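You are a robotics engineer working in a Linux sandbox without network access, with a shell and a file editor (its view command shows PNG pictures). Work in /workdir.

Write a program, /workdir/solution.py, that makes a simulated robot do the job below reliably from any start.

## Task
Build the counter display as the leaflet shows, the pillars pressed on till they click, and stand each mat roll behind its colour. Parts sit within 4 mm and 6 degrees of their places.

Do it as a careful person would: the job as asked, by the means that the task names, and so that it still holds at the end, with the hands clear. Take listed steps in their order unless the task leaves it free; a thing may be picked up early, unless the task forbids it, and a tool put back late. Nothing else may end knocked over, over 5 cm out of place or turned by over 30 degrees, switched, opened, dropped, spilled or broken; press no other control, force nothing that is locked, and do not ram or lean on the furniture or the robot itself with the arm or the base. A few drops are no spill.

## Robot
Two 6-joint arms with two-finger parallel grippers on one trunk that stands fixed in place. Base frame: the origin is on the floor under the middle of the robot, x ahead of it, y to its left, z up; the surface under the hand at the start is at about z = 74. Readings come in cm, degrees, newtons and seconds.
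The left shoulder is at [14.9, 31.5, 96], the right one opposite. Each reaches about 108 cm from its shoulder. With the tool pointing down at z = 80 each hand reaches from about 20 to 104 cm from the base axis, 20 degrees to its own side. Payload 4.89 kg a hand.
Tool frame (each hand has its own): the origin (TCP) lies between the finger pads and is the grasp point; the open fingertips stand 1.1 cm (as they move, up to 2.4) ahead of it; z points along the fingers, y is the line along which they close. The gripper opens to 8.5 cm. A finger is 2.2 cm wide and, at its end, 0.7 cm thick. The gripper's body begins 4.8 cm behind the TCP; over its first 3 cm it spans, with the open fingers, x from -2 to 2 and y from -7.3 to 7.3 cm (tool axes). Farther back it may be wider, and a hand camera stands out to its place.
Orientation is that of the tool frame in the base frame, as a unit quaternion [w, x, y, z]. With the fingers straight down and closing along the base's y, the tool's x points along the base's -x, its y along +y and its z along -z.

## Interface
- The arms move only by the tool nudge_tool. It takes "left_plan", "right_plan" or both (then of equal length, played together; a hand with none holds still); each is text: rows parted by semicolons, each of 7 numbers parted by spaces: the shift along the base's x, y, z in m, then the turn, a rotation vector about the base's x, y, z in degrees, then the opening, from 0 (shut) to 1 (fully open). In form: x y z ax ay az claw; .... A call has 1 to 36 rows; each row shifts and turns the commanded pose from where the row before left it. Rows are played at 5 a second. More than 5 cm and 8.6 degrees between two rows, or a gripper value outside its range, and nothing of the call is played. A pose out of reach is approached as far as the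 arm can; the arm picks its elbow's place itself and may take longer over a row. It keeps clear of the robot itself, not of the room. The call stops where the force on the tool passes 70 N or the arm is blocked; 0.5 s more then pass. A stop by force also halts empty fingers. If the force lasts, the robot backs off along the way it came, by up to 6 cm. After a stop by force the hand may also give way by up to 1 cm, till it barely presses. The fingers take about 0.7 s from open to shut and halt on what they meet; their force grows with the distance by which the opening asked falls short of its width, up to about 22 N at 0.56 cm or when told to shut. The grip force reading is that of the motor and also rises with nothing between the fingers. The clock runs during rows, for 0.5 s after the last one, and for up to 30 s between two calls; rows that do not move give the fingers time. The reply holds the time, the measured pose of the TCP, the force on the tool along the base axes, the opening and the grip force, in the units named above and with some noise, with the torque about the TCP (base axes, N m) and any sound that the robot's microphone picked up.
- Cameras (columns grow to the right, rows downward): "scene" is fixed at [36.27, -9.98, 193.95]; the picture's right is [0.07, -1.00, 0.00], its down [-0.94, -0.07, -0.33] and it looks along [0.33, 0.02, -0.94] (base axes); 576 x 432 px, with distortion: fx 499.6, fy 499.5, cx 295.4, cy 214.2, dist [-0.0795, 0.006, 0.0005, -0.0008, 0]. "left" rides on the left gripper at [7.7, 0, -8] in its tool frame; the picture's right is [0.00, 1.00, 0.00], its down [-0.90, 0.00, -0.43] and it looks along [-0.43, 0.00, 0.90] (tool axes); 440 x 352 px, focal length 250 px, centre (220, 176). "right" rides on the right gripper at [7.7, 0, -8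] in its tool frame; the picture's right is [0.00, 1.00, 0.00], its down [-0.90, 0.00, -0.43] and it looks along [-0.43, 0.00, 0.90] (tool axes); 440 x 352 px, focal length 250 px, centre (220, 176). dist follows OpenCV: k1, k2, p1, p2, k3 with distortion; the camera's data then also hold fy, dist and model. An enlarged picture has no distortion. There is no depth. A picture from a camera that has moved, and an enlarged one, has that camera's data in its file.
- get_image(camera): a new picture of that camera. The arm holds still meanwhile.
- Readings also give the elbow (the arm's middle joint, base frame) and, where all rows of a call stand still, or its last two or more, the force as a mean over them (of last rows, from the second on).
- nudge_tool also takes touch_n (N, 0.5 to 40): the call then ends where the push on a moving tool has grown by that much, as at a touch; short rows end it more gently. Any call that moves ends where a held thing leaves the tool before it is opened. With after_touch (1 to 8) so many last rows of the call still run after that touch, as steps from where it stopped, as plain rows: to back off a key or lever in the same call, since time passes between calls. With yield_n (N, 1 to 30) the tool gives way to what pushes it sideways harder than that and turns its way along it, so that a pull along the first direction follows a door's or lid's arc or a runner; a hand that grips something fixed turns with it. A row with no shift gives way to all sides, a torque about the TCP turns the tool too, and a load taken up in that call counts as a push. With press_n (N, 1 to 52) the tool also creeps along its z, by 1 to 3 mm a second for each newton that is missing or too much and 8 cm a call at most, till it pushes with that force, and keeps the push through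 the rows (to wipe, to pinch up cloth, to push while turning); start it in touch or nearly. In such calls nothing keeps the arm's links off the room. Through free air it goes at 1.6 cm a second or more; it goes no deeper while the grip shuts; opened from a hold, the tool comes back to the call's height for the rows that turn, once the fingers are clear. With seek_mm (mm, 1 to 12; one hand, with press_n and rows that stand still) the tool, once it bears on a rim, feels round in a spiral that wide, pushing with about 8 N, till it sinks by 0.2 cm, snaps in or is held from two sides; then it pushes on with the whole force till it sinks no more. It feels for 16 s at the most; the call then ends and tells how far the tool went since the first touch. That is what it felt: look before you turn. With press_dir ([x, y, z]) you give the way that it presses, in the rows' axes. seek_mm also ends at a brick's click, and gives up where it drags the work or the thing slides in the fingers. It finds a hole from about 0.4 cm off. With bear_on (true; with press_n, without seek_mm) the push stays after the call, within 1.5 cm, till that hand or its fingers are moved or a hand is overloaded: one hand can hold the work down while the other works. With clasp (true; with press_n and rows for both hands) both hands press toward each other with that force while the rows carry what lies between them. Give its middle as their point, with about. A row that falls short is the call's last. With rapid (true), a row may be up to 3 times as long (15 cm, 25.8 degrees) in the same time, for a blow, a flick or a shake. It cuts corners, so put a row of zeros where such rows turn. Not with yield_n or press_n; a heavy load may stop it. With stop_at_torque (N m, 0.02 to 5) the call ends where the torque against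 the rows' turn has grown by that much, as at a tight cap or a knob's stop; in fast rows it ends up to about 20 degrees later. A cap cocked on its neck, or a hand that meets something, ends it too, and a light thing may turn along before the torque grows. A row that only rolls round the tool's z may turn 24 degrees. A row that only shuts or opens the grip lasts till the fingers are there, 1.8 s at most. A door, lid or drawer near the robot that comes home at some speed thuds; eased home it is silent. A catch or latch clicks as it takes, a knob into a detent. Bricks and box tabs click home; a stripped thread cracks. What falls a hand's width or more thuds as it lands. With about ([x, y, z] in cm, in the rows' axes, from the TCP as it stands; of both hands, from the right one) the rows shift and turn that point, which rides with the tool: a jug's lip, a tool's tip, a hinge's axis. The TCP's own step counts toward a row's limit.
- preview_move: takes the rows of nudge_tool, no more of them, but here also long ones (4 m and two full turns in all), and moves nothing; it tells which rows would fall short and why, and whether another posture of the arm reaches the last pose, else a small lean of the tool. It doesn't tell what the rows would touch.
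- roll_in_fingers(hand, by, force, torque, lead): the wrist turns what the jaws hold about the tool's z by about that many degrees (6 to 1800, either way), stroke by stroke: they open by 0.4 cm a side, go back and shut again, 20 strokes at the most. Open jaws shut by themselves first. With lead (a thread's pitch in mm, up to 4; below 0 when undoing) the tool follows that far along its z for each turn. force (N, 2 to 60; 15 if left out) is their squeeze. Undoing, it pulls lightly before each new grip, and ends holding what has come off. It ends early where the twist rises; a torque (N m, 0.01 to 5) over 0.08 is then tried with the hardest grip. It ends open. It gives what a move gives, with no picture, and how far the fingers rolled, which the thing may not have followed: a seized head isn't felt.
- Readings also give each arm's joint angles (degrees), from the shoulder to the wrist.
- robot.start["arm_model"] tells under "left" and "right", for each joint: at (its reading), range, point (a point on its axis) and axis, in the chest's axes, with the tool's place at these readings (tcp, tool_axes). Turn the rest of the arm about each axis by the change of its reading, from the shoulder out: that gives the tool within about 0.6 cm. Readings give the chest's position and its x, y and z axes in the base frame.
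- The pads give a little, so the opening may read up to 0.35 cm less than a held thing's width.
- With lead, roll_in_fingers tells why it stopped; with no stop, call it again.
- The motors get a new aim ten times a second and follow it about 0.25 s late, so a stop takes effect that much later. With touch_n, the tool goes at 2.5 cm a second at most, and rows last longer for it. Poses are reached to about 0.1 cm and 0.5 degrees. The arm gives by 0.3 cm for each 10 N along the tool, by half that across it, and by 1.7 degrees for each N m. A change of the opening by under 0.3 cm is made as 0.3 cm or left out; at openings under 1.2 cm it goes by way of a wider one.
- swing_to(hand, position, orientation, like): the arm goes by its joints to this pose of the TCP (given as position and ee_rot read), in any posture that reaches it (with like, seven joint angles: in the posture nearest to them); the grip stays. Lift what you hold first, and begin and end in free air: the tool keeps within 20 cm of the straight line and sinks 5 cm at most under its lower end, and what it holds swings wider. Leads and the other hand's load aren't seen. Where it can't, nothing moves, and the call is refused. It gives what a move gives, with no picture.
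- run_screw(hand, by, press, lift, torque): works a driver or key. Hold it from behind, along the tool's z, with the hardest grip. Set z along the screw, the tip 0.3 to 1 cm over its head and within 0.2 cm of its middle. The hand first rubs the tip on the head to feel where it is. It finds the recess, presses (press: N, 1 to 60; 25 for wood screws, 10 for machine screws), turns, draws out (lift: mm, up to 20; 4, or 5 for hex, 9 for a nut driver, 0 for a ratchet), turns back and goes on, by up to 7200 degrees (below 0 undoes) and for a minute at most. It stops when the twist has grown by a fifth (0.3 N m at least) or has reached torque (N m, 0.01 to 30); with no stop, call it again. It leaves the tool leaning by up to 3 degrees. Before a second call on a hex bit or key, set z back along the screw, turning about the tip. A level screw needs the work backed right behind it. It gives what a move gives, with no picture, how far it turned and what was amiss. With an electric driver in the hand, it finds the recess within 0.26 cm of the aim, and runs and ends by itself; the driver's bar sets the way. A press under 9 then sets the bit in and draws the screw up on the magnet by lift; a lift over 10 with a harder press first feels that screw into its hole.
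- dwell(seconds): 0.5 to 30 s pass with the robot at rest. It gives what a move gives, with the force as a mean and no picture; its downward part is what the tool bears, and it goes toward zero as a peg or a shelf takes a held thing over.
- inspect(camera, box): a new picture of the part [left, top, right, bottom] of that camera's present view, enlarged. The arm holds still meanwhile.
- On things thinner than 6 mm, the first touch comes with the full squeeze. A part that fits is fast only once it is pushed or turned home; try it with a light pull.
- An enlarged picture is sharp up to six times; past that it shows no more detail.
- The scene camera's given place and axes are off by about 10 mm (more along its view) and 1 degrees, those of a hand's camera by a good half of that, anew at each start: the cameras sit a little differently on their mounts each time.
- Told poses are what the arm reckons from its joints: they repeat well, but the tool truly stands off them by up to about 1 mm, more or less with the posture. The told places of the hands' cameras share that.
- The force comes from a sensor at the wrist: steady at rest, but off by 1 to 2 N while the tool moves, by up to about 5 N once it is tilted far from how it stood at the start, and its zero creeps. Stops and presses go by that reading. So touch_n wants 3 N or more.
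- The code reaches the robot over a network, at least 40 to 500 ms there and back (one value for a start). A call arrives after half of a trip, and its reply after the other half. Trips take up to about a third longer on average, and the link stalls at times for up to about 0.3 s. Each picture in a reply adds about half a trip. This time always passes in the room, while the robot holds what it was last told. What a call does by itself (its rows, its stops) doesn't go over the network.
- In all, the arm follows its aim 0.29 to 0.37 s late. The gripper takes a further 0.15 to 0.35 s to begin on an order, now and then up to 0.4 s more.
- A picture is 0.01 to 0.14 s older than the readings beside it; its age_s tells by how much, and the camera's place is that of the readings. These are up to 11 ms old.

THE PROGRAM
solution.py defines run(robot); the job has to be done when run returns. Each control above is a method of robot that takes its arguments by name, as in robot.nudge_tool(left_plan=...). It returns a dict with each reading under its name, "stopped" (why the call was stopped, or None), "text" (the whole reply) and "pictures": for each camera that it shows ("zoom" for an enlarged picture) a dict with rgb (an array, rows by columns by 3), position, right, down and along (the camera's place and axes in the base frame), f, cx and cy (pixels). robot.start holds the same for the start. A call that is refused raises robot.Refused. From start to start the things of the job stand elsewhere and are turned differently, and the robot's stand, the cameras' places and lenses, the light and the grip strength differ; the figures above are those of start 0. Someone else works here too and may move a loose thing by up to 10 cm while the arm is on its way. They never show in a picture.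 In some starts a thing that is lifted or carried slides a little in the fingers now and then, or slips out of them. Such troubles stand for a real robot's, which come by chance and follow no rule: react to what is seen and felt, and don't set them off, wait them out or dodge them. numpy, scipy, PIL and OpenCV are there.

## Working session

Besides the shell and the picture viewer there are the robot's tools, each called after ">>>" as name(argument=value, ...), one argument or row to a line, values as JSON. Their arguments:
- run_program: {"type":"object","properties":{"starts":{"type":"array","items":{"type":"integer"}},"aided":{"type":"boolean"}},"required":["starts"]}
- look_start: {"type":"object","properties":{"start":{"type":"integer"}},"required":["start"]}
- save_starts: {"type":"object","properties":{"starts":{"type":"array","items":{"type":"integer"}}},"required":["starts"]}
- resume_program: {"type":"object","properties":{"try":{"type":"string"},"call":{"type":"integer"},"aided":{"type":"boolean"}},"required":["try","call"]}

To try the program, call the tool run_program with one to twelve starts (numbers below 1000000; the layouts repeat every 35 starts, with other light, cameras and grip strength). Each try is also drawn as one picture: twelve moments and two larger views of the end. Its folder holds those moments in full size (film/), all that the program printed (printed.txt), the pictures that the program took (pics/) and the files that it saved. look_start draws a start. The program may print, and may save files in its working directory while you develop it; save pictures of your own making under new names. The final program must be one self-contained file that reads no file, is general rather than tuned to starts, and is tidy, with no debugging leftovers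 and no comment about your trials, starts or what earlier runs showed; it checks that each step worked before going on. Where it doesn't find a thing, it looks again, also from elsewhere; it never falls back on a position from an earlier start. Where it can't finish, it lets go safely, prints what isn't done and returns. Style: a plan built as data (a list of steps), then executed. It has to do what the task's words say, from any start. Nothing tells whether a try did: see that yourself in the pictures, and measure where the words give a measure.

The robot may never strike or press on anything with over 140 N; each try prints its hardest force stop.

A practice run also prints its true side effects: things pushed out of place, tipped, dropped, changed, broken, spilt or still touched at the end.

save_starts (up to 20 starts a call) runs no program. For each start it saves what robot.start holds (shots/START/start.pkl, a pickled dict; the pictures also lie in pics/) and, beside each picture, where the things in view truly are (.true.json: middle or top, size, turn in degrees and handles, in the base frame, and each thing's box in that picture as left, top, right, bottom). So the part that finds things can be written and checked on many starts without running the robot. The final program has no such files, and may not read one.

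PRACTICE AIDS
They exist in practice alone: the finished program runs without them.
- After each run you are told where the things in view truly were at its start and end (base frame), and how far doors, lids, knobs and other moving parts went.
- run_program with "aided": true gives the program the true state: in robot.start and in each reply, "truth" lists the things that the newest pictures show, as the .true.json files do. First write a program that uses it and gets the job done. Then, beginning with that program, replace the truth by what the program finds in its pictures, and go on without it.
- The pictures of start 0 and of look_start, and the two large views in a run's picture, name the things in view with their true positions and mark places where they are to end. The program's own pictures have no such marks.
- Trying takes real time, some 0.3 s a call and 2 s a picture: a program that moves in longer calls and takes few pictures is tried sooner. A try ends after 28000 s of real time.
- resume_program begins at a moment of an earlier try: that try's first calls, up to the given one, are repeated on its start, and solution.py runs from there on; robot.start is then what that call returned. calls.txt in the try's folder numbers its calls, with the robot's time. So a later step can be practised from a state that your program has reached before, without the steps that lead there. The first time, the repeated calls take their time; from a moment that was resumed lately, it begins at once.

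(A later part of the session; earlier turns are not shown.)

View /workdir/v/a.png

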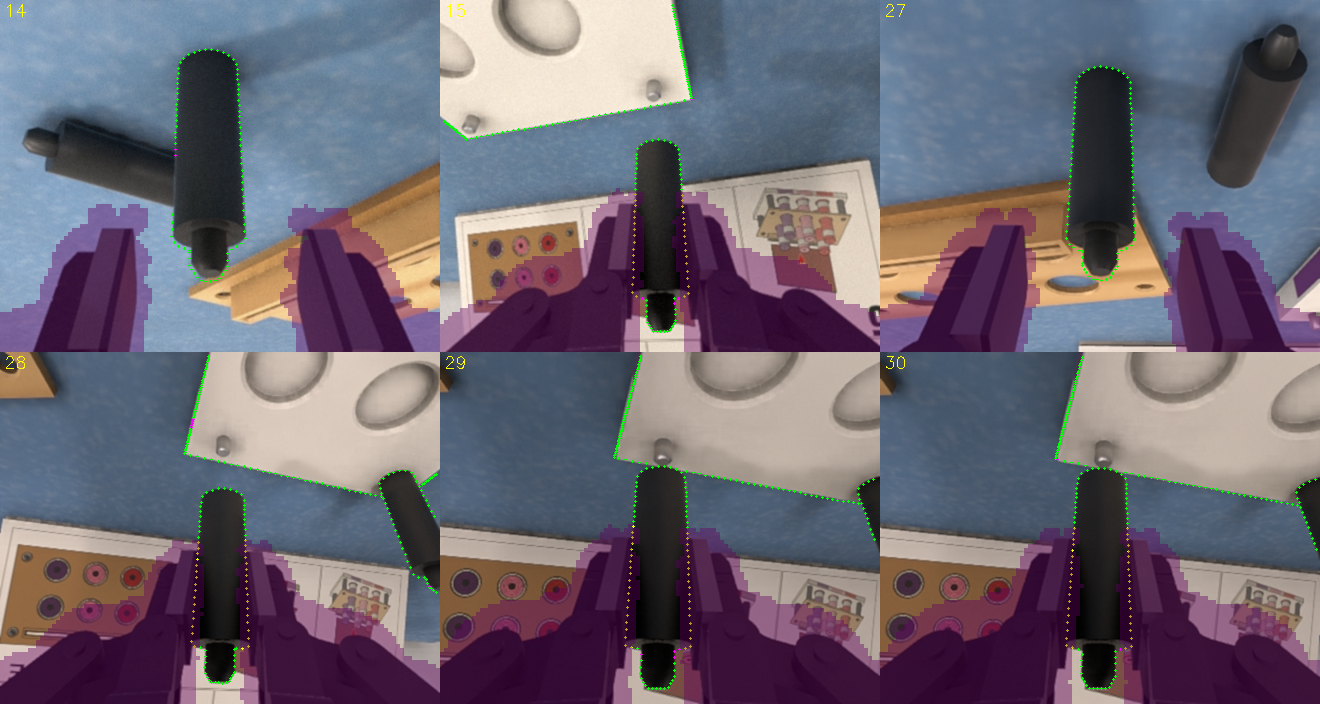

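```bash
cd /workdir && wc -l src/*.py && cat src/p1_geometry.py src/p2_things.py
```

```text
  160 src/p1_geometry.py
  125 src/p2_things.py
  390 src/p3_vision.py
  348 src/p4_motion.py
  210 src/p5_cell.py
  453 src/p6_job.py
 1686 total
"""Builds the counter display: pillars, deck, mat rolls, header card.

Lengths are in cm, angles in degrees, poses are 4 x 4 matrices in the base frame.
"""
from dataclasses import dataclass, replace
from itertools import product

import cv2
import numpy as np
from scipy.spatial.distance import cdist
from scipy.spatial.transform import Rotation


class Trouble(Exception):
    """Something did not go as planned; the step looks again and tries anew."""


# ---------------------------------------------------------------- poses

def shift(x=0.0, y=0.0, z=0.0):
    pose = np.eye(4)
    pose[:3, 3] = x, y, z
    return pose


def turn(x=0.0, y=0.0, z=0.0):
    pose = np.eye(4)
    pose[:3, :3] = cv2.Rodrigues(np.radians([float(x), float(y), float(z)]))[0]
    return pose


def offset(six):
    return shift(*six[:3]) @ turn(*six[3:])


def apply(pose, points):
    return np.asarray(points, float) @ pose[:3, :3].T + pose[:3, 3]


def placed(pose, position):
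    pose = pose.copy()
    pose[:3, 3] = position
    return pose


def turn_between(a, b):
    return Rotation.from_matrix(b[:3, :3] @ a[:3, :3].T).as_rotvec(degrees=True)


def distance(a, b):
    return np.linalg.norm(a[:3, 3] - b[:3, 3])


def yaw_of(pose):
    return np.degrees(np.arctan2(pose[1, 0], pose[0, 0]))


def straight(a, b, step=2.0, sweep=6.0):
    """The poses after a, up to b, on the straight way."""
    way, angle = b[:3, 3] - a[:3, 3], turn_between(a, b)
    count = int(max(1, np.ceil(np.linalg.norm(way) / step), np.ceil(np.linalg.norm(angle) / sweep)))
    return [placed(turn(*angle * k / count) @ a, a[:3, 3] + way * k / count)
            for k in range(1, count + 1)]


inv = np.linalg.inv
UP = np.array([0.0, 0.0, 1.0])
DOWN = turn(y=180)


def pointing(heading, tilt, roll=0.0):
    """The tool with its fingers down, leaning by tilt towards heading."""
    return turn(z=heading) @ turn(y=-tilt) @ DOWN @ turn(z=roll)


# ---------------------------------------------------------------- the robot's shape

SHOULDER = np.array([6.0, -42.0, 96.0])
UPPER_ARM, FOREARM, WRIST_SIDE, WRIST_LINK, HAND_LENGTH = 42.5, 39.2, 13.4, 10.0, 24.2
JOINT_LOW = np.array([-150.0, -80.0, 9.0, -60.0, 14.0, -171.0])
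JOINT_HIGH = np.array([150.0, 108.0, 155.0, 265.0, 166.0, 171.0])
MIRROR = {"right": np.eye(4), "left": np.diag([1.0, -1.0, 1.0, 1.0])}
FULL_GAP = 8.5
CAMERA = shift(7.7, 0, -8) @ turn(y=-25.47) @ turn(z=90)


def solve_arm(side, tools):
    """Joint angles (NaN where out of reach) and the elbow and wrist points for tool poses."""
    mirror = MIRROR[side]
    tools = mirror @ np.reshape(tools, (-1, 4, 4)) @ mirror
    x, z = tools[:, :3, 0], tools[:, :3, 2]
    wrist = tools[:, :3, 3] - HAND_LENGTH * z - SHOULDER
    radius = np.hypot(wrist[:, 0], wrist[:, 1])
    heading = np.arctan2(wrist[:, 1], wrist[:, 0]) - np.arcsin(np.minimum(WRIST_SIDE / radius, 1))
    ahead = np.column_stack([np.cos(heading), np.sin(heading), 0 * heading])
    inward = np.cross(UP, ahead)
    pitch = np.arctan2((z * ahead).sum(1), -z[:, 2])
    link = np.cos(pitch)[:, None] * ahead + np.sin(pitch)[:, None] * UP
    knuckle = wrist - WRIST_LINK * link
    out, up = (knuckle * ahead).sum(1), knuckle[:, 2]
    cosine = (out ** 2 + up ** 2 - UPPER_ARM ** 2 - FOREARM ** 2) / (2 * UPPER_ARM * FOREARM)
    bend = np.arccos(np.clip(cosine, -1, 1))
    lift = np.arctan2(out, up) - np.arctan2(FOREARM * np.sin(bend), UPPER_ARM + FOREARM * np.cos(bend))
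    swing = np.arccos(np.clip((z * inward).sum(1), -1, 1))
    roll = np.arctan2(-(np.cross(link, x) * z).sum(1), -(link * x).sum(1))
    joints = np.degrees(np.column_stack([heading, lift, bend, pitch + lift + bend, swing, roll]))
    joints[((joints < JOINT_LOW) | (joints > JOINT_HIGH)).any(1)] = np.nan
    elbow = UPPER_ARM * (np.sin(lift)[:, None] * ahead + np.cos(lift)[:, None] * UP)
    points = np.stack([elbow, knuckle - WRIST_SIDE * inward, knuckle, wrist], 1) + SHOULDER
    return joints, points @ mirror[:3, :3]


def tool_at(side, joints):
    heading, lift, bend, wrist, swing, roll = joints
    tool = (shift(*SHOULDER) @ turn(z=heading) @ turn(y=lift) @ shift(z=UPPER_ARM)
            @ turn(y=bend) @ shift(0, WRIST_SIDE, FOREARM) @ turn(y=-wrist) @ shift(WRIST_LINK)
            @ turn(x=90 - swing) @ DOWN @ turn(z=roll) @ shift(z=HAND_LENGTH))
    return MIRROR[side] @ tool @ MIRROR[side]


def reachable(side, tools):
    return np.isfinite(solve_arm(side, tools)[0][:, 0])


def fingertip(gap):
    """How far the fingertips stand ahead of the TCP."""
    return np.sqrt(5.72 ** 2 - (gap / 2 - 0.6) ** 2) - 3.29


def hand_balls(gap):
    """The hand as balls (x, y, z, radius) in the tool frame."""
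    tip, pad = fingertip(gap), gap / 2
    finger = [(x, pad + y, tip, 0.0) for x in (-1.1, 0, 1.1) for y in (0, 0.7)]
    finger += [(x, pad + 0.65, tip - back, 0.65) for x in (-0.5, 0.5) for back in (1.0, 1.9, 2.8, 3.7)]
    joint = np.array([pad + 2.1, tip - 4.9])
    elbow = np.array([5.3 + 0.15 * gap, -6.2 - 0.25 * gap])
    links = [(pad + 1.0, tip - 4.5), joint, (2 * joint + elbow) / 3, (joint + 2 * elbow) / 3, elbow]
    finger += [(x, y, z, 1.0) for x in (-0.9, 0.9) for y, z in links]
    finger += [(0, 1.2, -6.7, 1.9), (0, 2.6, -8.8, 1.9), (-4.2, 0.7, -9.3, 1.5)]
    body = [(2.7 * np.cos(a), 2.7 * np.sin(a), -11.3, 1.3) for a in np.arange(8) * np.pi / 4]
    body += [(0, 0, z, 4.1) for z in (-14.0, -17.0, -20.5, -24.0, -26.5)]
    body += [(8.1, 0, -9.9, 2.1), (5.2, 0, -11.4, 1.0)]
    finger = np.array(finger, float)
    return np.vstack([finger, finger * [1, -1, 1, 1], body])


def arm_balls(side, tools, carried):
    """Centres (one set for each pose) and radii of the balls that cover arm, hand and load."""
    tools = np.reshape(tools, (-1, 4, 4))
    elbow, first, second, third = solve_arm(side, tools)[1].transpose(1, 0, 2)
    links = [elbow + (first - elbow) * k for k in np.linspace(0.2, 1.0, 8)]
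    links += [first + (second - first) * k for k in (-0.15, 0.35, 0.7, 1.0)]
    links += [second + (third - second) * k for k in (-0.25, 0.5)]
    inward, shoulder = second - first, apply(MIRROR[side], SHOULDER)
    upper = [shoulder + (elbow - shoulder) * k + inward for k in (0.4, 0.6, 0.8)]
    upper += [elbow + inward * k for k in (0, 0.6, 1.2)]
    hand = carried[:, :3] @ tools[:, :3, :3].transpose(0, 2, 1) + tools[:, None, :3, 3]
    return (np.concatenate([hand, np.stack(links + upper, 1)], 1),
            np.r_[carried[:, 3], [4.8] * len(links), [6.5] * len(upper)])



# ---------------------------------------------------------------- the things

TABLE_TOP = 74.0
TABLE, FLOOR, WHITE, DARK, WOOD, RED, PINK, PURPLE = (1 << bit for bit in range(8))


@dataclass
class Solid:
    """A box, or a rod along z. Where it has colours, its outline is looked for in pictures."""
    pose: np.ndarray
    half: np.ndarray
    colours: int
    is_rod: bool = False
    taper: float = 1.0

    def corners(self):
        x, y, z = self.half
        if self.is_rod:
            rim = circle(32) * self.half
        else:
            rim = np.array([(x, y, 0), (-x, y, 0), (-x, -y, 0), (x, -y, 0)])
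        return apply(self.pose, np.vstack([rim - z * UP, self.taper * rim + z * UP]))

    def gap(self, points):
        """The signed distance of points from the surface."""
        local = np.abs((points - self.pose[:3, 3]) @ self.pose[:3, :3])
        if self.is_rod:
            local[..., 0], local[..., 1] = np.hypot(local[..., 0], local[..., 1]), 0
        over = local - self.half
        return np.linalg.norm(np.maximum(over, 0), axis=-1) + np.minimum(over.max(-1), 0)

    def entry(self, eye, points, margin):
        """Where the rays from the eye (0) through points (1) enter; infinite where they miss."""
        size = np.maximum(self.half + margin, 1e-4)
        start = (eye - self.pose[:3, 3]) @ self.pose[:3, :3] / size
        way = (points - eye) @ self.pose[:3, :3] / size + 1e-9
        planes = np.stack([(sign - start) / way for sign in (-1, 1)])
        near, far = planes.min(0).max(1), planes.max(0).min(1)
        if self.is_rod:
            square = (way[:, :2] ** 2).sum(1)
            closest = -(way[:, :2] @ start[:2]) / square
            miss = ((start[:2] + closest[:, None] * way[:, :2]) ** 2).sum(1)
            chord = np.sqrt(np.maximum(1 - miss, 0) / square)
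            near, far = np.maximum(near, closest - chord), np.minimum(far, closest + chord)
        return np.where((near < far) & (far > 0), near, np.inf)

    def balls(self):
        radius = self.half.min()
        axes = [np.linspace(-h, h, int(np.ceil(h)) + 1) for h in self.half - radius]
        centres = apply(self.pose, np.stack(np.meshgrid(*axes), -1).reshape(-1, 3))
        return np.column_stack([centres, np.full(len(centres), radius)])


def circle(count):
    angles = np.arange(count) * 2 * np.pi / count
    return np.column_stack([np.cos(angles), np.sin(angles), 0 * angles])


def block(length, width, low, high, colours=0, y=0.0):
    return Solid(shift(0, y, (low + high) / 2), np.array([length, width, high - low]) / 2, colours)


def rod(radius, low, high, colours=0, x=0.0, y=0.0):
    half = np.array([radius, radius, (high - low) / 2])
    return Solid(shift(x, y, (low + high) / 2), half, colours, True)


def mat_roll(colour):
    """A mat roll: its ends and its label have its colour, the bands between them are white."""
    return [rod(1.6, 0, 15), rod(1.6, 0.15, 1.1, colour), rod(1.6, 1.1, 3.35, WHITE),
            rod(1.6, 3.95, 11, colour), rod(1.6, 11.65, 13.9, WHITE), rod(1.6, 13.9, 14.85, colour)]


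def leaf(side, colours=0):
    """One of the two boards of the leaflet's stand."""
    return Solid(shift(0, 4.75 * side, 13.25) @ turn(x=20 * side), np.array([21, 0.15, 14.1]), colours)


# Each thing's origin is the middle of its underside; its front is towards -y.
STUDS = [(x, y) for x in (-10.4, 10.4) for y in (-5.7, 5.7)]
COLUMNS = {"red roll": -5.8, "pink roll": 0.0, "purple roll": 5.8}
ROWS = (-4.2, 1.6)
RECESSES = [(x, y) for x in COLUMNS.values() for y in ROWS]
SLOT = 5.7
SHAPES = {
    "base": [block(24, 15, 0, 2), block(24, 15, 1.99, 2, WHITE)] + [rod(0.4, 2, 3, 0, *at) for at in STUDS],
    "pillar": [rod(0.98, 0, 6, DARK), rod(0.49, 6, 6.8, DARK),
               replace(rod(0.49, 6.8, 7.1, DARK), taper=0.6)],
    "deck": [block(24, 15, 0, 0.6, WOOD), block(18.1, 1.5, 0.6, 2.6, WOOD, SLOT)],
    "card": [block(17, 0.4, 0, 15, WHITE | RED | PINK)]
    + [block(17, 0.02, 10.5, 15, RED | PINK, y) for y in (-0.2, 0.2)],
    "roll holder": [block(19, 12.8, 0, 3.2, WOOD)],
    "card holder": [block(20, 7, 0, 1.6), block(18.1, 1.5, 1.6, 3.4)],
    "table": [block(300, 300, -30, 0)],
    "unseen": [block(140, 70, 0, 17), block(140, 30, 0, 27, 0, 28)],
    "leaflet": [leaf(-1, WHITE), leaf(1), block(41, 18.5, 0, 0.4)],
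    **{kind: mat_roll(colour) for kind, colour in zip(COLUMNS, (RED, PINK, PURPLE))},
}
HOLES = {"deck": [rod(1.78, 0, 0.45, WOOD, *at) for at in RECESSES]}


@dataclass(eq=False)
class Thing:
    kind: str
    pose: np.ndarray
    squeeze: float = 1.0  # a roll gives between the fingers

    def solids(self, shapes=SHAPES):
        return [replace(solid, pose=self.pose @ solid.pose, half=solid.half * (1, self.squeeze, 1))
                for solid in shapes.get(self.kind, [])]

    def corners(self):
        return np.vstack([solid.corners() for solid in self.solids()])

    def middle(self):
        return self.solids()[0].pose[:3, 3]

    def gap(self, points):
        return np.min([solid.gap(points) for solid in self.solids()], axis=0)


THE_TABLE = Thing("table", shift(90, 0, TABLE_TOP))
UNSEEN = Thing("unseen", shift(90, 0, TABLE_TOP) @ turn(z=-90))  # where things may stand before a look
```

```bash
cd /workdir && cat src/p3_vision.py
```

```text
# ---------------------------------------------------------------- pictures

TABLE_COLOUR = np.array([120, 150, 180], np.float32)
HUES = [(TABLE, -0.22, 0.18), (FLOOR, -0.27, -0.21), (WHITE, 0.02, -0.03), (WOOD, 0.22, -0.32),
        (RED, 1.0, -0.08), (PINK, 0.45, 0.13), (PURPLE, 0.4, 0.45), (PURPLE, 0.8, 0.7)]


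def white_balance(colour, usual):
    """The gains that give the table its known colour; the usual ones where it hardly shows."""
    red, green, blue = colour.transpose(2, 0, 1)
    table = (blue > 1.2 * red) & (blue > 1.07 * green) & (green > 1.06 * red) & (blue > 80)
    return TABLE_COLOUR / np.median(colour[table], axis=0) if table.mean() > 0.15 else usual


def colour_labels(colour):
    red, green, blue = np.log(colour + 6).transpose(2, 0, 1)
    misfit = [(red - green - a) ** 2 + (blue - green - b) ** 2 for _, a, b in HUES]
    labels = np.array([hue[0] for hue in HUES], np.uint8)[np.argmin(misfit, axis=0)]
    light, blueness = colour.mean(2), blue - red
    labels[(labels == WHITE) & (blueness > 0.08) & (light < 215)] = TABLE
    labels[(labels & (WHITE | TABLE) > 0) & (light < 112 - 115 * blueness.clip(0, 0.5))] = DARK
    return labels


class Picture:
    """A hand camera's picture: its colours, their labels and the camera's pose."""

    def __init__(self, shot, pose, gains):
        self.pose, self.focal = pose, shot["f"]
        self.centre = np.array([shot["cx"], shot["cy"]]) - 0.5
        self.size = np.array(shot["rgb"].shape[1::-1])
        colour = cv2.GaussianBlur(np.float32(shot["rgb"]), (0, 0), 0.7)
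        self.gains = white_balance(colour, gains)
        self.colour = colour * self.gains
        self.labels = colour_labels(self.colour)

    def project(self, points):
        local = (points - self.pose[:3, 3]) @ self.pose[:3, :3]
        depth = np.maximum(local[..., 2], 0.5)
        return self.focal * local[..., :2] / depth[..., None] + self.centre, depth

    def ahead(self, solid):
        """The corners of that part of a solid which lies ahead of the camera."""
        corners = solid.corners()
        depth = (corners - self.pose[:3, 3]) @ self.pose[:3, 2] - 2
        front = depth > 0
        share = depth[front, None] / (depth[front, None] - depth[~front])
        cuts = corners[front, None] + share[..., None] * (corners[~front] - corners[front, None])
        return np.vstack([corners[front], cuts.reshape(-1, 3)])

    def read(self, image, pixels, mode=cv2.INTER_NEAREST):
        return cv2.remap(image, np.float32(pixels), None, mode, borderValue=0)

    def blot(self, balls, margin):
        """Takes the labels off what these balls cover."""
        centres = apply(inv(self.pose), balls[:, :3])
        ahead = (centres[:, 2] > 0) & (np.linalg.norm(centres, axis=1) > balls[:, 3] + 3)
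        centres, radii = centres[ahead], balls[ahead, 3] + margin
        columns, rows = np.meshgrid(*(np.arange(1.5, length, 4) for length in self.size))
        rays = np.dstack([columns - self.centre[0], rows - self.centre[1], 0 * rows + self.focal])
        along = rays / np.linalg.norm(rays, axis=2, keepdims=True) @ centres.T
        covered = np.uint8(((centres ** 2).sum(1) - along ** 2 < radii ** 2).any(2))
        self.labels[cv2.resize(covered, self.size.tolist(), interpolation=cv2.INTER_NEAREST) > 0] = 0

    def labels_without(self, solids):
        labels = self.labels.copy()
        for corners in map(self.ahead, solids):
            if len(corners):
                hull = cv2.convexHull(np.int32(self.project(corners)[0] + 0.5))
                cv2.fillConvexPoly(labels, hull, 0)
                cv2.polylines(labels, [hull], True, 0, 3)
        return labels


# ---------------------------------------------------------------- searching the table

CELL = 0.5
GRID = np.stack(np.meshgrid(np.arange(48, 135, CELL), np.arange(-66, 66, CELL), indexing="ij"), -1)


def at_height(flat, height):
    return np.concatenate([flat, np.full(flat.shape[:-1] + (1,), TABLE_TOP + height)], -1)


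def evidence(pictures, known, height, colours):
    """For each place at this height, how many pictures show: anything, these colours, others."""
    masks = [solid for thing in known for solid in thing.solids()
             if (solid.colours or WHITE | DARK | TABLE) & colours or solid.corners()[:, 2].max() > TABLE_TOP + height + 1]
    points = at_height(GRID, height)
    labels = np.stack([p.read(p.labels_without(masks), p.project(points)[0]) for p in pictures])
    shown = (labels > 0, labels & colours > 0, (labels > 0) & (labels & (colours | FLOOR) == 0))
    return [np.float32(count.sum(0)) for count in shown]


def mean_over(region, counts):
    return cv2.filter2D(counts, -1, np.float32(region / region.sum()), borderType=cv2.BORDER_CONSTANT)


def table_share(pictures, known, width):
    """For each place, how much of a square this wide around it shows the bare table."""
    seen, table, _ = evidence(pictures, known, 0.0, TABLE)
    square = np.ones((int(width / CELL) | 1,) * 2)
    return mean_over(square, table / np.maximum(seen, 1)) / (mean_over(square, seen.clip(0, 1)) + 0.1)


def search(pictures, known, kind, rest, layers, yaws):
    """The likeliest places for a thing that rests so: its sections filled, their surroundings not."""
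    reach = int((np.linalg.norm(Thing(kind, rest).corners()[:, :2], axis=1).max() + 2) / CELL)
    steps = np.arange(-reach, reach + 1) * CELL
    window = np.stack(np.meshgrid(steps, steps, indexing="ij"), -1)
    counts = [evidence(pictures, known, *layer) for layer in layers]
    on_table = table_share(pictures, known, 12 + 2 * reach * CELL) > 0.12
    totals = []
    for yaw in yaws:
        thing, total = Thing(kind, shift(z=TABLE_TOP) @ turn(z=yaw) @ rest), 0
        for (height, _), (seen, alike, other) in zip(layers, counts):
            points = at_height(window, height)
            gap = thing.gap(points)
            for hole in thing.solids(HOLES):
                off_centre = np.linalg.norm((points - hole.pose[:3, 3])[..., :2], axis=-1)
                gap = np.maximum(gap, hole.half[0] - off_centre)
            inside, around = gap < 0.1, (gap > 0.4) & (gap < 1.4)
            filled = mean_over(inside, alike) / (mean_over(inside, seen) + 0.4)
            clear = (mean_over(around, other) + 0.1) / (mean_over(around, seen) + 0.2)
            total = total + on_table * filled * clear / len(layers)
        totals.append(total)
    best, turns = np.max(totals, axis=0), np.argmax(totals, axis=0)
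    for _ in range(4):
        cell = np.unravel_index(best.argmax(), best.shape)
        pose = shift(*GRID[cell], TABLE_TOP) @ turn(z=yaws[turns[cell]]) @ rest
        yield best[cell], Thing(kind, pose)
        best = best * (np.linalg.norm(GRID - GRID[cell], axis=-1) > reach * CELL)


# ---------------------------------------------------------------- fitting outlines

ROUGH, FINE = (1.2, 0.8, 0.5, 0.3), (0.5, 0.3, 0.2, 0.15)  # how far off edges are sought, in turn


def outline(picture, solid):
    """Points on a solid's outline and the outward directions there in the picture."""
    corners, eye = picture.ahead(solid), apply(inv(solid.pose), picture.pose[:3, 3])
    edge_on = abs(eye[solid.half.argmin()]) < 0.2 * np.linalg.norm(eye)
    if not len(corners) or (edge_on and solid.half.min() < 0.25 and not solid.is_rod):
        return np.zeros((0, 3)), np.zeros((0, 2))
    pixels = picture.project(corners)[0]
    first = cv2.convexHull(np.float32(pixels), returnPoints=False)[:, 0]
    second = np.roll(first, -1)
    sides = pixels[second] - pixels[first]
    lengths = np.hypot(*sides.T) + 1e-9
    normals = sides[:, ::-1] * [1, -1] / lengths[:, None]
    lengths = np.minimum(lengths, 900)
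    ends = np.cumsum(lengths)
    along = np.linspace(0, ends[-1], int(max(ends[-1] / 6, 20)), endpoint=False)
    side = np.searchsorted(ends, along)
    left = ((ends[side] - along) / lengths[side])[:, None]
    return corners[first[side]] * left + corners[second[side]] * (1 - left), normals[side]


def hole_outline(picture, hole):
    """Points on the rim of what shows through a hole, and the directions into it."""
    corners = hole.corners()
    rims = picture.project(corners)[0].reshape(2, -1, 2)
    tangents = (np.roll(rims, -1, 1) - np.roll(rims, 1, 1)).reshape(-1, 2)
    normals = tangents[:, ::-1] * [1, -1] / (np.hypot(*tangents.T)[:, None] + 1e-9)
    normals *= np.sign((normals * (rims.mean(1, keepdims=True) - rims).reshape(-1, 2)).sum(1))[:, None]
    eye, local = apply(inv(hole.pose), picture.pose[:3, 3]), apply(inv(hole.pose), corners)
    opposite = local + (eye - local) * (2 * local[:, 2:] / (local[:, 2:] - eye[2]))
    shows = np.hypot(*opposite[:, :2].T) < hole.half[0]
    return corners[shows], normals[shows]


def expected_edges(picture, thing, scene):
    """The points of a thing's outline that should show: point, direction and inner colours."""
    eye, parts = picture.pose[:3, 3], []
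    own = thing.solids()
    around = [solid for other in scene if other is not thing for solid in other.solids()]
    rims = [(s, s, *outline(picture, s)) for s in own if s.colours]
    rims += [(own[0], hole, *hole_outline(picture, hole)) for hole in thing.solids(HOLES)]
    for owner, rim, points, normals in rims:
        pixels = picture.project(points)[0]
        inside = ((pixels > 3) & (pixels < picture.size - 4)).all(1)
        parts += [np.column_stack([points, normals, np.full((len(points), 2), [
            rim.colours, next(k for k, s in enumerate(own) if s is owner)])])[inside]]
    edges = np.vstack(parts)
    edges = edges[::len(edges) // 400 + 1]
    points, normals, colours, owners = edges[:, :3], edges[:, 3:5], np.uint8(edges[:, 5]), edges[:, 6]
    pixels, depth = picture.project(points)
    beside = points + (normals @ picture.pose[:3, :2].T) * (3 * depth / picture.focal)[:, None]
    solids = own + around
    others = owners != np.arange(len(solids))[:, None]
    margins = [-0.06] * len(own) + [0.1] * len(around)
    hidden = np.array([s.entry(eye, points, m) for s, m in zip(solids, margins)]) < 1 - 0.3 / depth
    behind = np.where(others, [s.entry(eye, beside, 0 if s.colours else -0.03) for s in solids], np.inf)
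    backdrop = np.array([s.colours for s in solids])[behind.argmin(0)] * np.isfinite(behind.min(0))
    shows = ~(hidden & others).any(0) & ((backdrop == 0) | (colours & backdrop != backdrop))
    return points[shows], normals[shows], colours[shows]


def measure_edges(picture, points, normals, colours, span):
    """How many pixels outward of each point its edge lies: NaN if none, nothing if unseen."""
    pixels, depth = picture.project(points)
    reach = np.maximum(span * picture.focal / depth, 2.0)
    steps = np.arange(-int(2 * reach.max()) - 6, int(2 * reach.max()) + 7) / 2
    lines = pixels[:, None] + steps[:, None] * normals[:, None]
    across = (normals[:, ::-1] * [1, -1])[:, None]
    profile = sum(picture.read(picture.colour, lines + k * across, cv2.INTER_LINEAR) for k in (-1, 0, 1))
    labels = picture.read(picture.labels, lines)
    change = (profile[:, 6:-4] - profile[:, 4:-6]) / 3
    tint = profile[:, :-10] / (np.linalg.norm(profile[:, :-10], axis=2, keepdims=True) + 1)
    slope = np.linalg.norm(change - 0.78 * tint * (change * tint).sum(2, keepdims=True), axis=2)
    inner, outer = labels[:, :-10], labels[:, 10:]
    steps = steps[5:-5]
    step_out = (inner & colours[:, None] > 0) & (outer & colours[:, None] == 0) & (outer > 0)
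    # The pillars mirror their surroundings and the base's sides are white too: there the shade tells.
    light = np.log(profile[..., 2] + 1)
    drop = (light[:, :-10] - light[:, 10:]) * (outer > 0)
    dimmed = (np.maximum.accumulate(light, 1) - light)[:, :-10] > 0.12
    dark, white = colours[:, None] == DARK, colours[:, None] == WHITE
    step_out |= dark & (inner & (DARK | TABLE | WHITE) > 0) & (drop < -0.14)
    step_out |= white & (inner == WHITE) & (drop > 0.08)
    step_out &= ~(white & dimmed)
    peak = (slope >= np.roll(slope, 1, 1)) & (slope >= np.roll(slope, -1, 1)) & (slope > 3)
    merit = np.sqrt(slope) * step_out * peak * np.maximum(1 - (steps / reach[:, None]) ** 2, 0)
    best, row = merit.argmax(1).clip(1, len(steps) - 2), np.arange(len(points))
    before, top, after = (slope[row, best + k] for k in (-1, 0, 1))
    offsets = steps[best] + 0.25 * (before - after) / np.minimum(before - 2 * top + after, -1e-6)
    middle = len(steps) // 2
    seen = (inner[:, middle] > 0) & (outer[:, middle] > 0)
    return np.where(merit[row, best] > 0, offsets, np.nan), seen


class Freedom:
    """One unknown motion that things or cameras share, each about its own pivot."""

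    def __init__(self, movers, spread, pivots=None):
        self.movers, self.spread = movers, np.array(spread, float)
        pivots = pivots or [mover.pose for mover in movers]
        self.pivots = [inv(mover.pose) @ pivot for mover, pivot in zip(movers, pivots)]
        self.amount = np.zeros(6)

    def effect(self, mover, points, pulls):
        if mover not in self.movers:
            return np.zeros((len(points), 6))
        frame = mover.pose @ self.pivots[self.movers.index(mover)]
        twist = np.radians(np.cross(points - frame[:3, 3], pulls))
        return np.hstack([pulls @ frame[:3, :3], twist @ frame[:3, :3]]) * self.spread

    def move(self, amount):
        self.amount += amount
        for mover, pivot in zip(self.movers, self.pivots):
            mover.pose = mover.pose @ pivot @ offset(amount * self.spread) @ inv(pivot)


def sliding(things, spread=2.0):
    """The freedom of things that may shift and turn together on the table."""
    pivot = shift(*things[0].middle())
    return Freedom(things, [spread, spread, 0, 0, 0, 8 * spread], [pivot] * len(things))


def fit(pictures, things, freedoms, scene, spans):
    """Moves things and cameras within their freedoms till the outlines lie on the edges seen."""
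    for span in spans:
        effects, errors, weights = [np.zeros((0, 6 * len(freedoms)))], [np.zeros(0)], [np.zeros(0)]
        for picture, thing in product(pictures, things):
            points, normals, colours = expected_edges(picture, thing, scene)
            if len(points) < 5:
                continue
            offsets = measure_edges(picture, points, normals, colours, span)[0]
            found = np.isfinite(offsets)
            points, normals, offsets = points[found], normals[found], offsets[found]
            pixels, depth = picture.project(points)
            slant = -((pixels - picture.centre) * normals).sum(1) / picture.focal
            pulls = np.column_stack([normals, slant]) @ picture.pose[:3, :3].T
            noise = np.hypot(0.4 * depth / picture.focal, max(0.015, (span - 0.2) / 4))
            effect = np.hstack([f.effect(thing, points, pulls) - f.effect(picture, points, pulls)
                                for f in freedoms])
            effects.append(effect / noise[:, None])
            errors.append(offsets * depth / picture.focal / noise)
            weights.append(np.full(len(points), min(1, 30 / (len(points) + 1))))
        effect, error, weight = np.vstack(effects), np.concatenate(errors), np.concatenate(weights)
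        moved = np.concatenate([f.amount for f in freedoms])
        step = np.zeros(len(moved))
        for tolerance in (8, 4, 2, 1.5, 1.5):
            trusted = effect.T * weight / (1 + ((error - effect @ step) / tolerance) ** 2) ** 2
            step = np.linalg.solve(trusted @ effect + np.eye(len(step)), trusted @ error - moved)
        for freedom, amount in zip(freedoms, step.reshape(-1, 6)):
            freedom.move(amount)


def support(pictures, things, scene, span=0.15):
    """The share of the things' outlines that is seen where it is expected."""
    found = expected = 0
    for picture, thing in product(pictures, things):
        points, normals, colours = expected_edges(picture, thing, scene)
        if len(points):
            offsets, seen = measure_edges(picture, points, normals, colours, span)
            found, expected = found + np.isfinite(offsets[seen]).sum(), expected + seen.sum()
    return found / (expected + 5)


def needed(thing):
    """The support that confirms a thing. The deck needs more: a hole further on it looks alike."""
    return 0.72 if thing.kind == "deck" else 0.45


def follow(pictures, things, group, scene, spread=2.0):
    """Fits things near their place, and the group that moves along; tells whether they are there."""
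    before, results = [member.pose for member in group], []
    for spans, doubt in ((FINE, 0), ((1.2, 0.8) + FINE, 0.03)):
        fit(pictures, things, [sliding(group, spread)], scene, spans)
        results.append((support(pictures, things, scene) - doubt, [member.pose for member in group]))
        for member, pose in zip(group, before):
            member.pose = pose
        if results[-1][0] > 0.85:
            break
    score, poses = max(results, key=lambda result: result[0])
    if score > needed(things[0]):
        for member, pose in zip(group, poses):
            member.pose = pose
    return score > needed(things[0])


# ---------------------------------------------------------------- finding things

ALL_ROUND, HALF_ROUND = np.arange(0, 360, 6), np.arange(0, 180, 6)


def lying(radius, length):
    return shift(-length / 2, 0, radius) @ turn(y=90)


# For each kind the ways it may rest: its pose, the sections that give it away, the turns to try.
RESTS = {
    "base": [(np.eye(4), [(1.8, WHITE)], HALF_ROUND)],
    "deck": [(shift(z=height), [(height + 0.5, WOOD)], ALL_ROUND) for height in (0, 8)],
    "roll holder": [(np.eye(4), [(3.0, WOOD)], HALF_ROUND)],
    "card": [(shift(z=1.6), [(13.1, RED), (16.1, RED)], np.arange(-180, 0, 4))],
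    "leaflet": [(np.eye(4), [(0.3, WHITE | WOOD | PINK | RED)], np.arange(-126, -53, 4))],
    "pillar": [(np.eye(4), [(h, DARK) for h in (1.0, 3.0, 5.5)], [0]),
               (lying(1.0, 7.0), [(1.0, DARK)], np.arange(0, 360, 12))],
    **{kind: [(shift(z=0.6), [(15.4, colour)], [0]),
              (lying(1.6, 15.0), [(1.6, colour | WHITE)], np.arange(0, 180, 8))]
       for kind, colour in zip(COLUMNS, (RED, PINK, PURPLE))},
}


def reversed_rod(rod):
    """The same rod, turned end for end on the spot."""
    pivot = shift(*rod.middle())
    return Thing(rod.kind, pivot @ turn(z=180) @ inv(pivot) @ rod.pose)


def variants(thing):
    """The poses that a search does not tell apart."""
    if thing.kind == "leaflet":
        return [Thing(thing.kind, thing.pose @ shift(x)) for x in (0, -6, 6)]
    return [thing, reversed_rod(thing)] if thing.kind == "pillar" else [thing]


def find(kind, pictures, known, rests=None):
    """The thing of this kind that the pictures show best besides the known ones, and how well."""
    best = (0, None)
    for rest in rests or RESTS[kind]:
        for score, thing in search(pictures, known, kind, *rest):
            if score < max(best[0], 0.15):
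                break
            for guess in variants(thing):
                vague = (4, 3, 2) if kind == "leaflet" else ()
                fit(pictures, [guess], [sliding([guess], 4.0)], known, vague + ROUGH)
                merit = np.sqrt(score) * support(pictures, [guess], known, 0.2)
                best = max(best, (merit, guess), key=lambda pair: pair[0])
    return best


def face_front(base, pictures):
    """Turns the model of the base so that its recesses lie where their rims show."""
    rims = np.vstack([1.7 * circle(24) + (x, y, 1.9) for x, y in RECESSES])

    def brightness(pose):
        values = []
        for picture in pictures:
            pixels = picture.project(apply(pose, rims)[None])[0]
            light = picture.read(picture.colour, pixels, cv2.INTER_LINEAR).mean(2)
            values.append(light[picture.read(picture.labels, pixels) & (WHITE | DARK) > 0])
        return np.concatenate(values).mean()

    base.pose = min(base.pose, base.pose @ turn(z=180), key=brightness)
```

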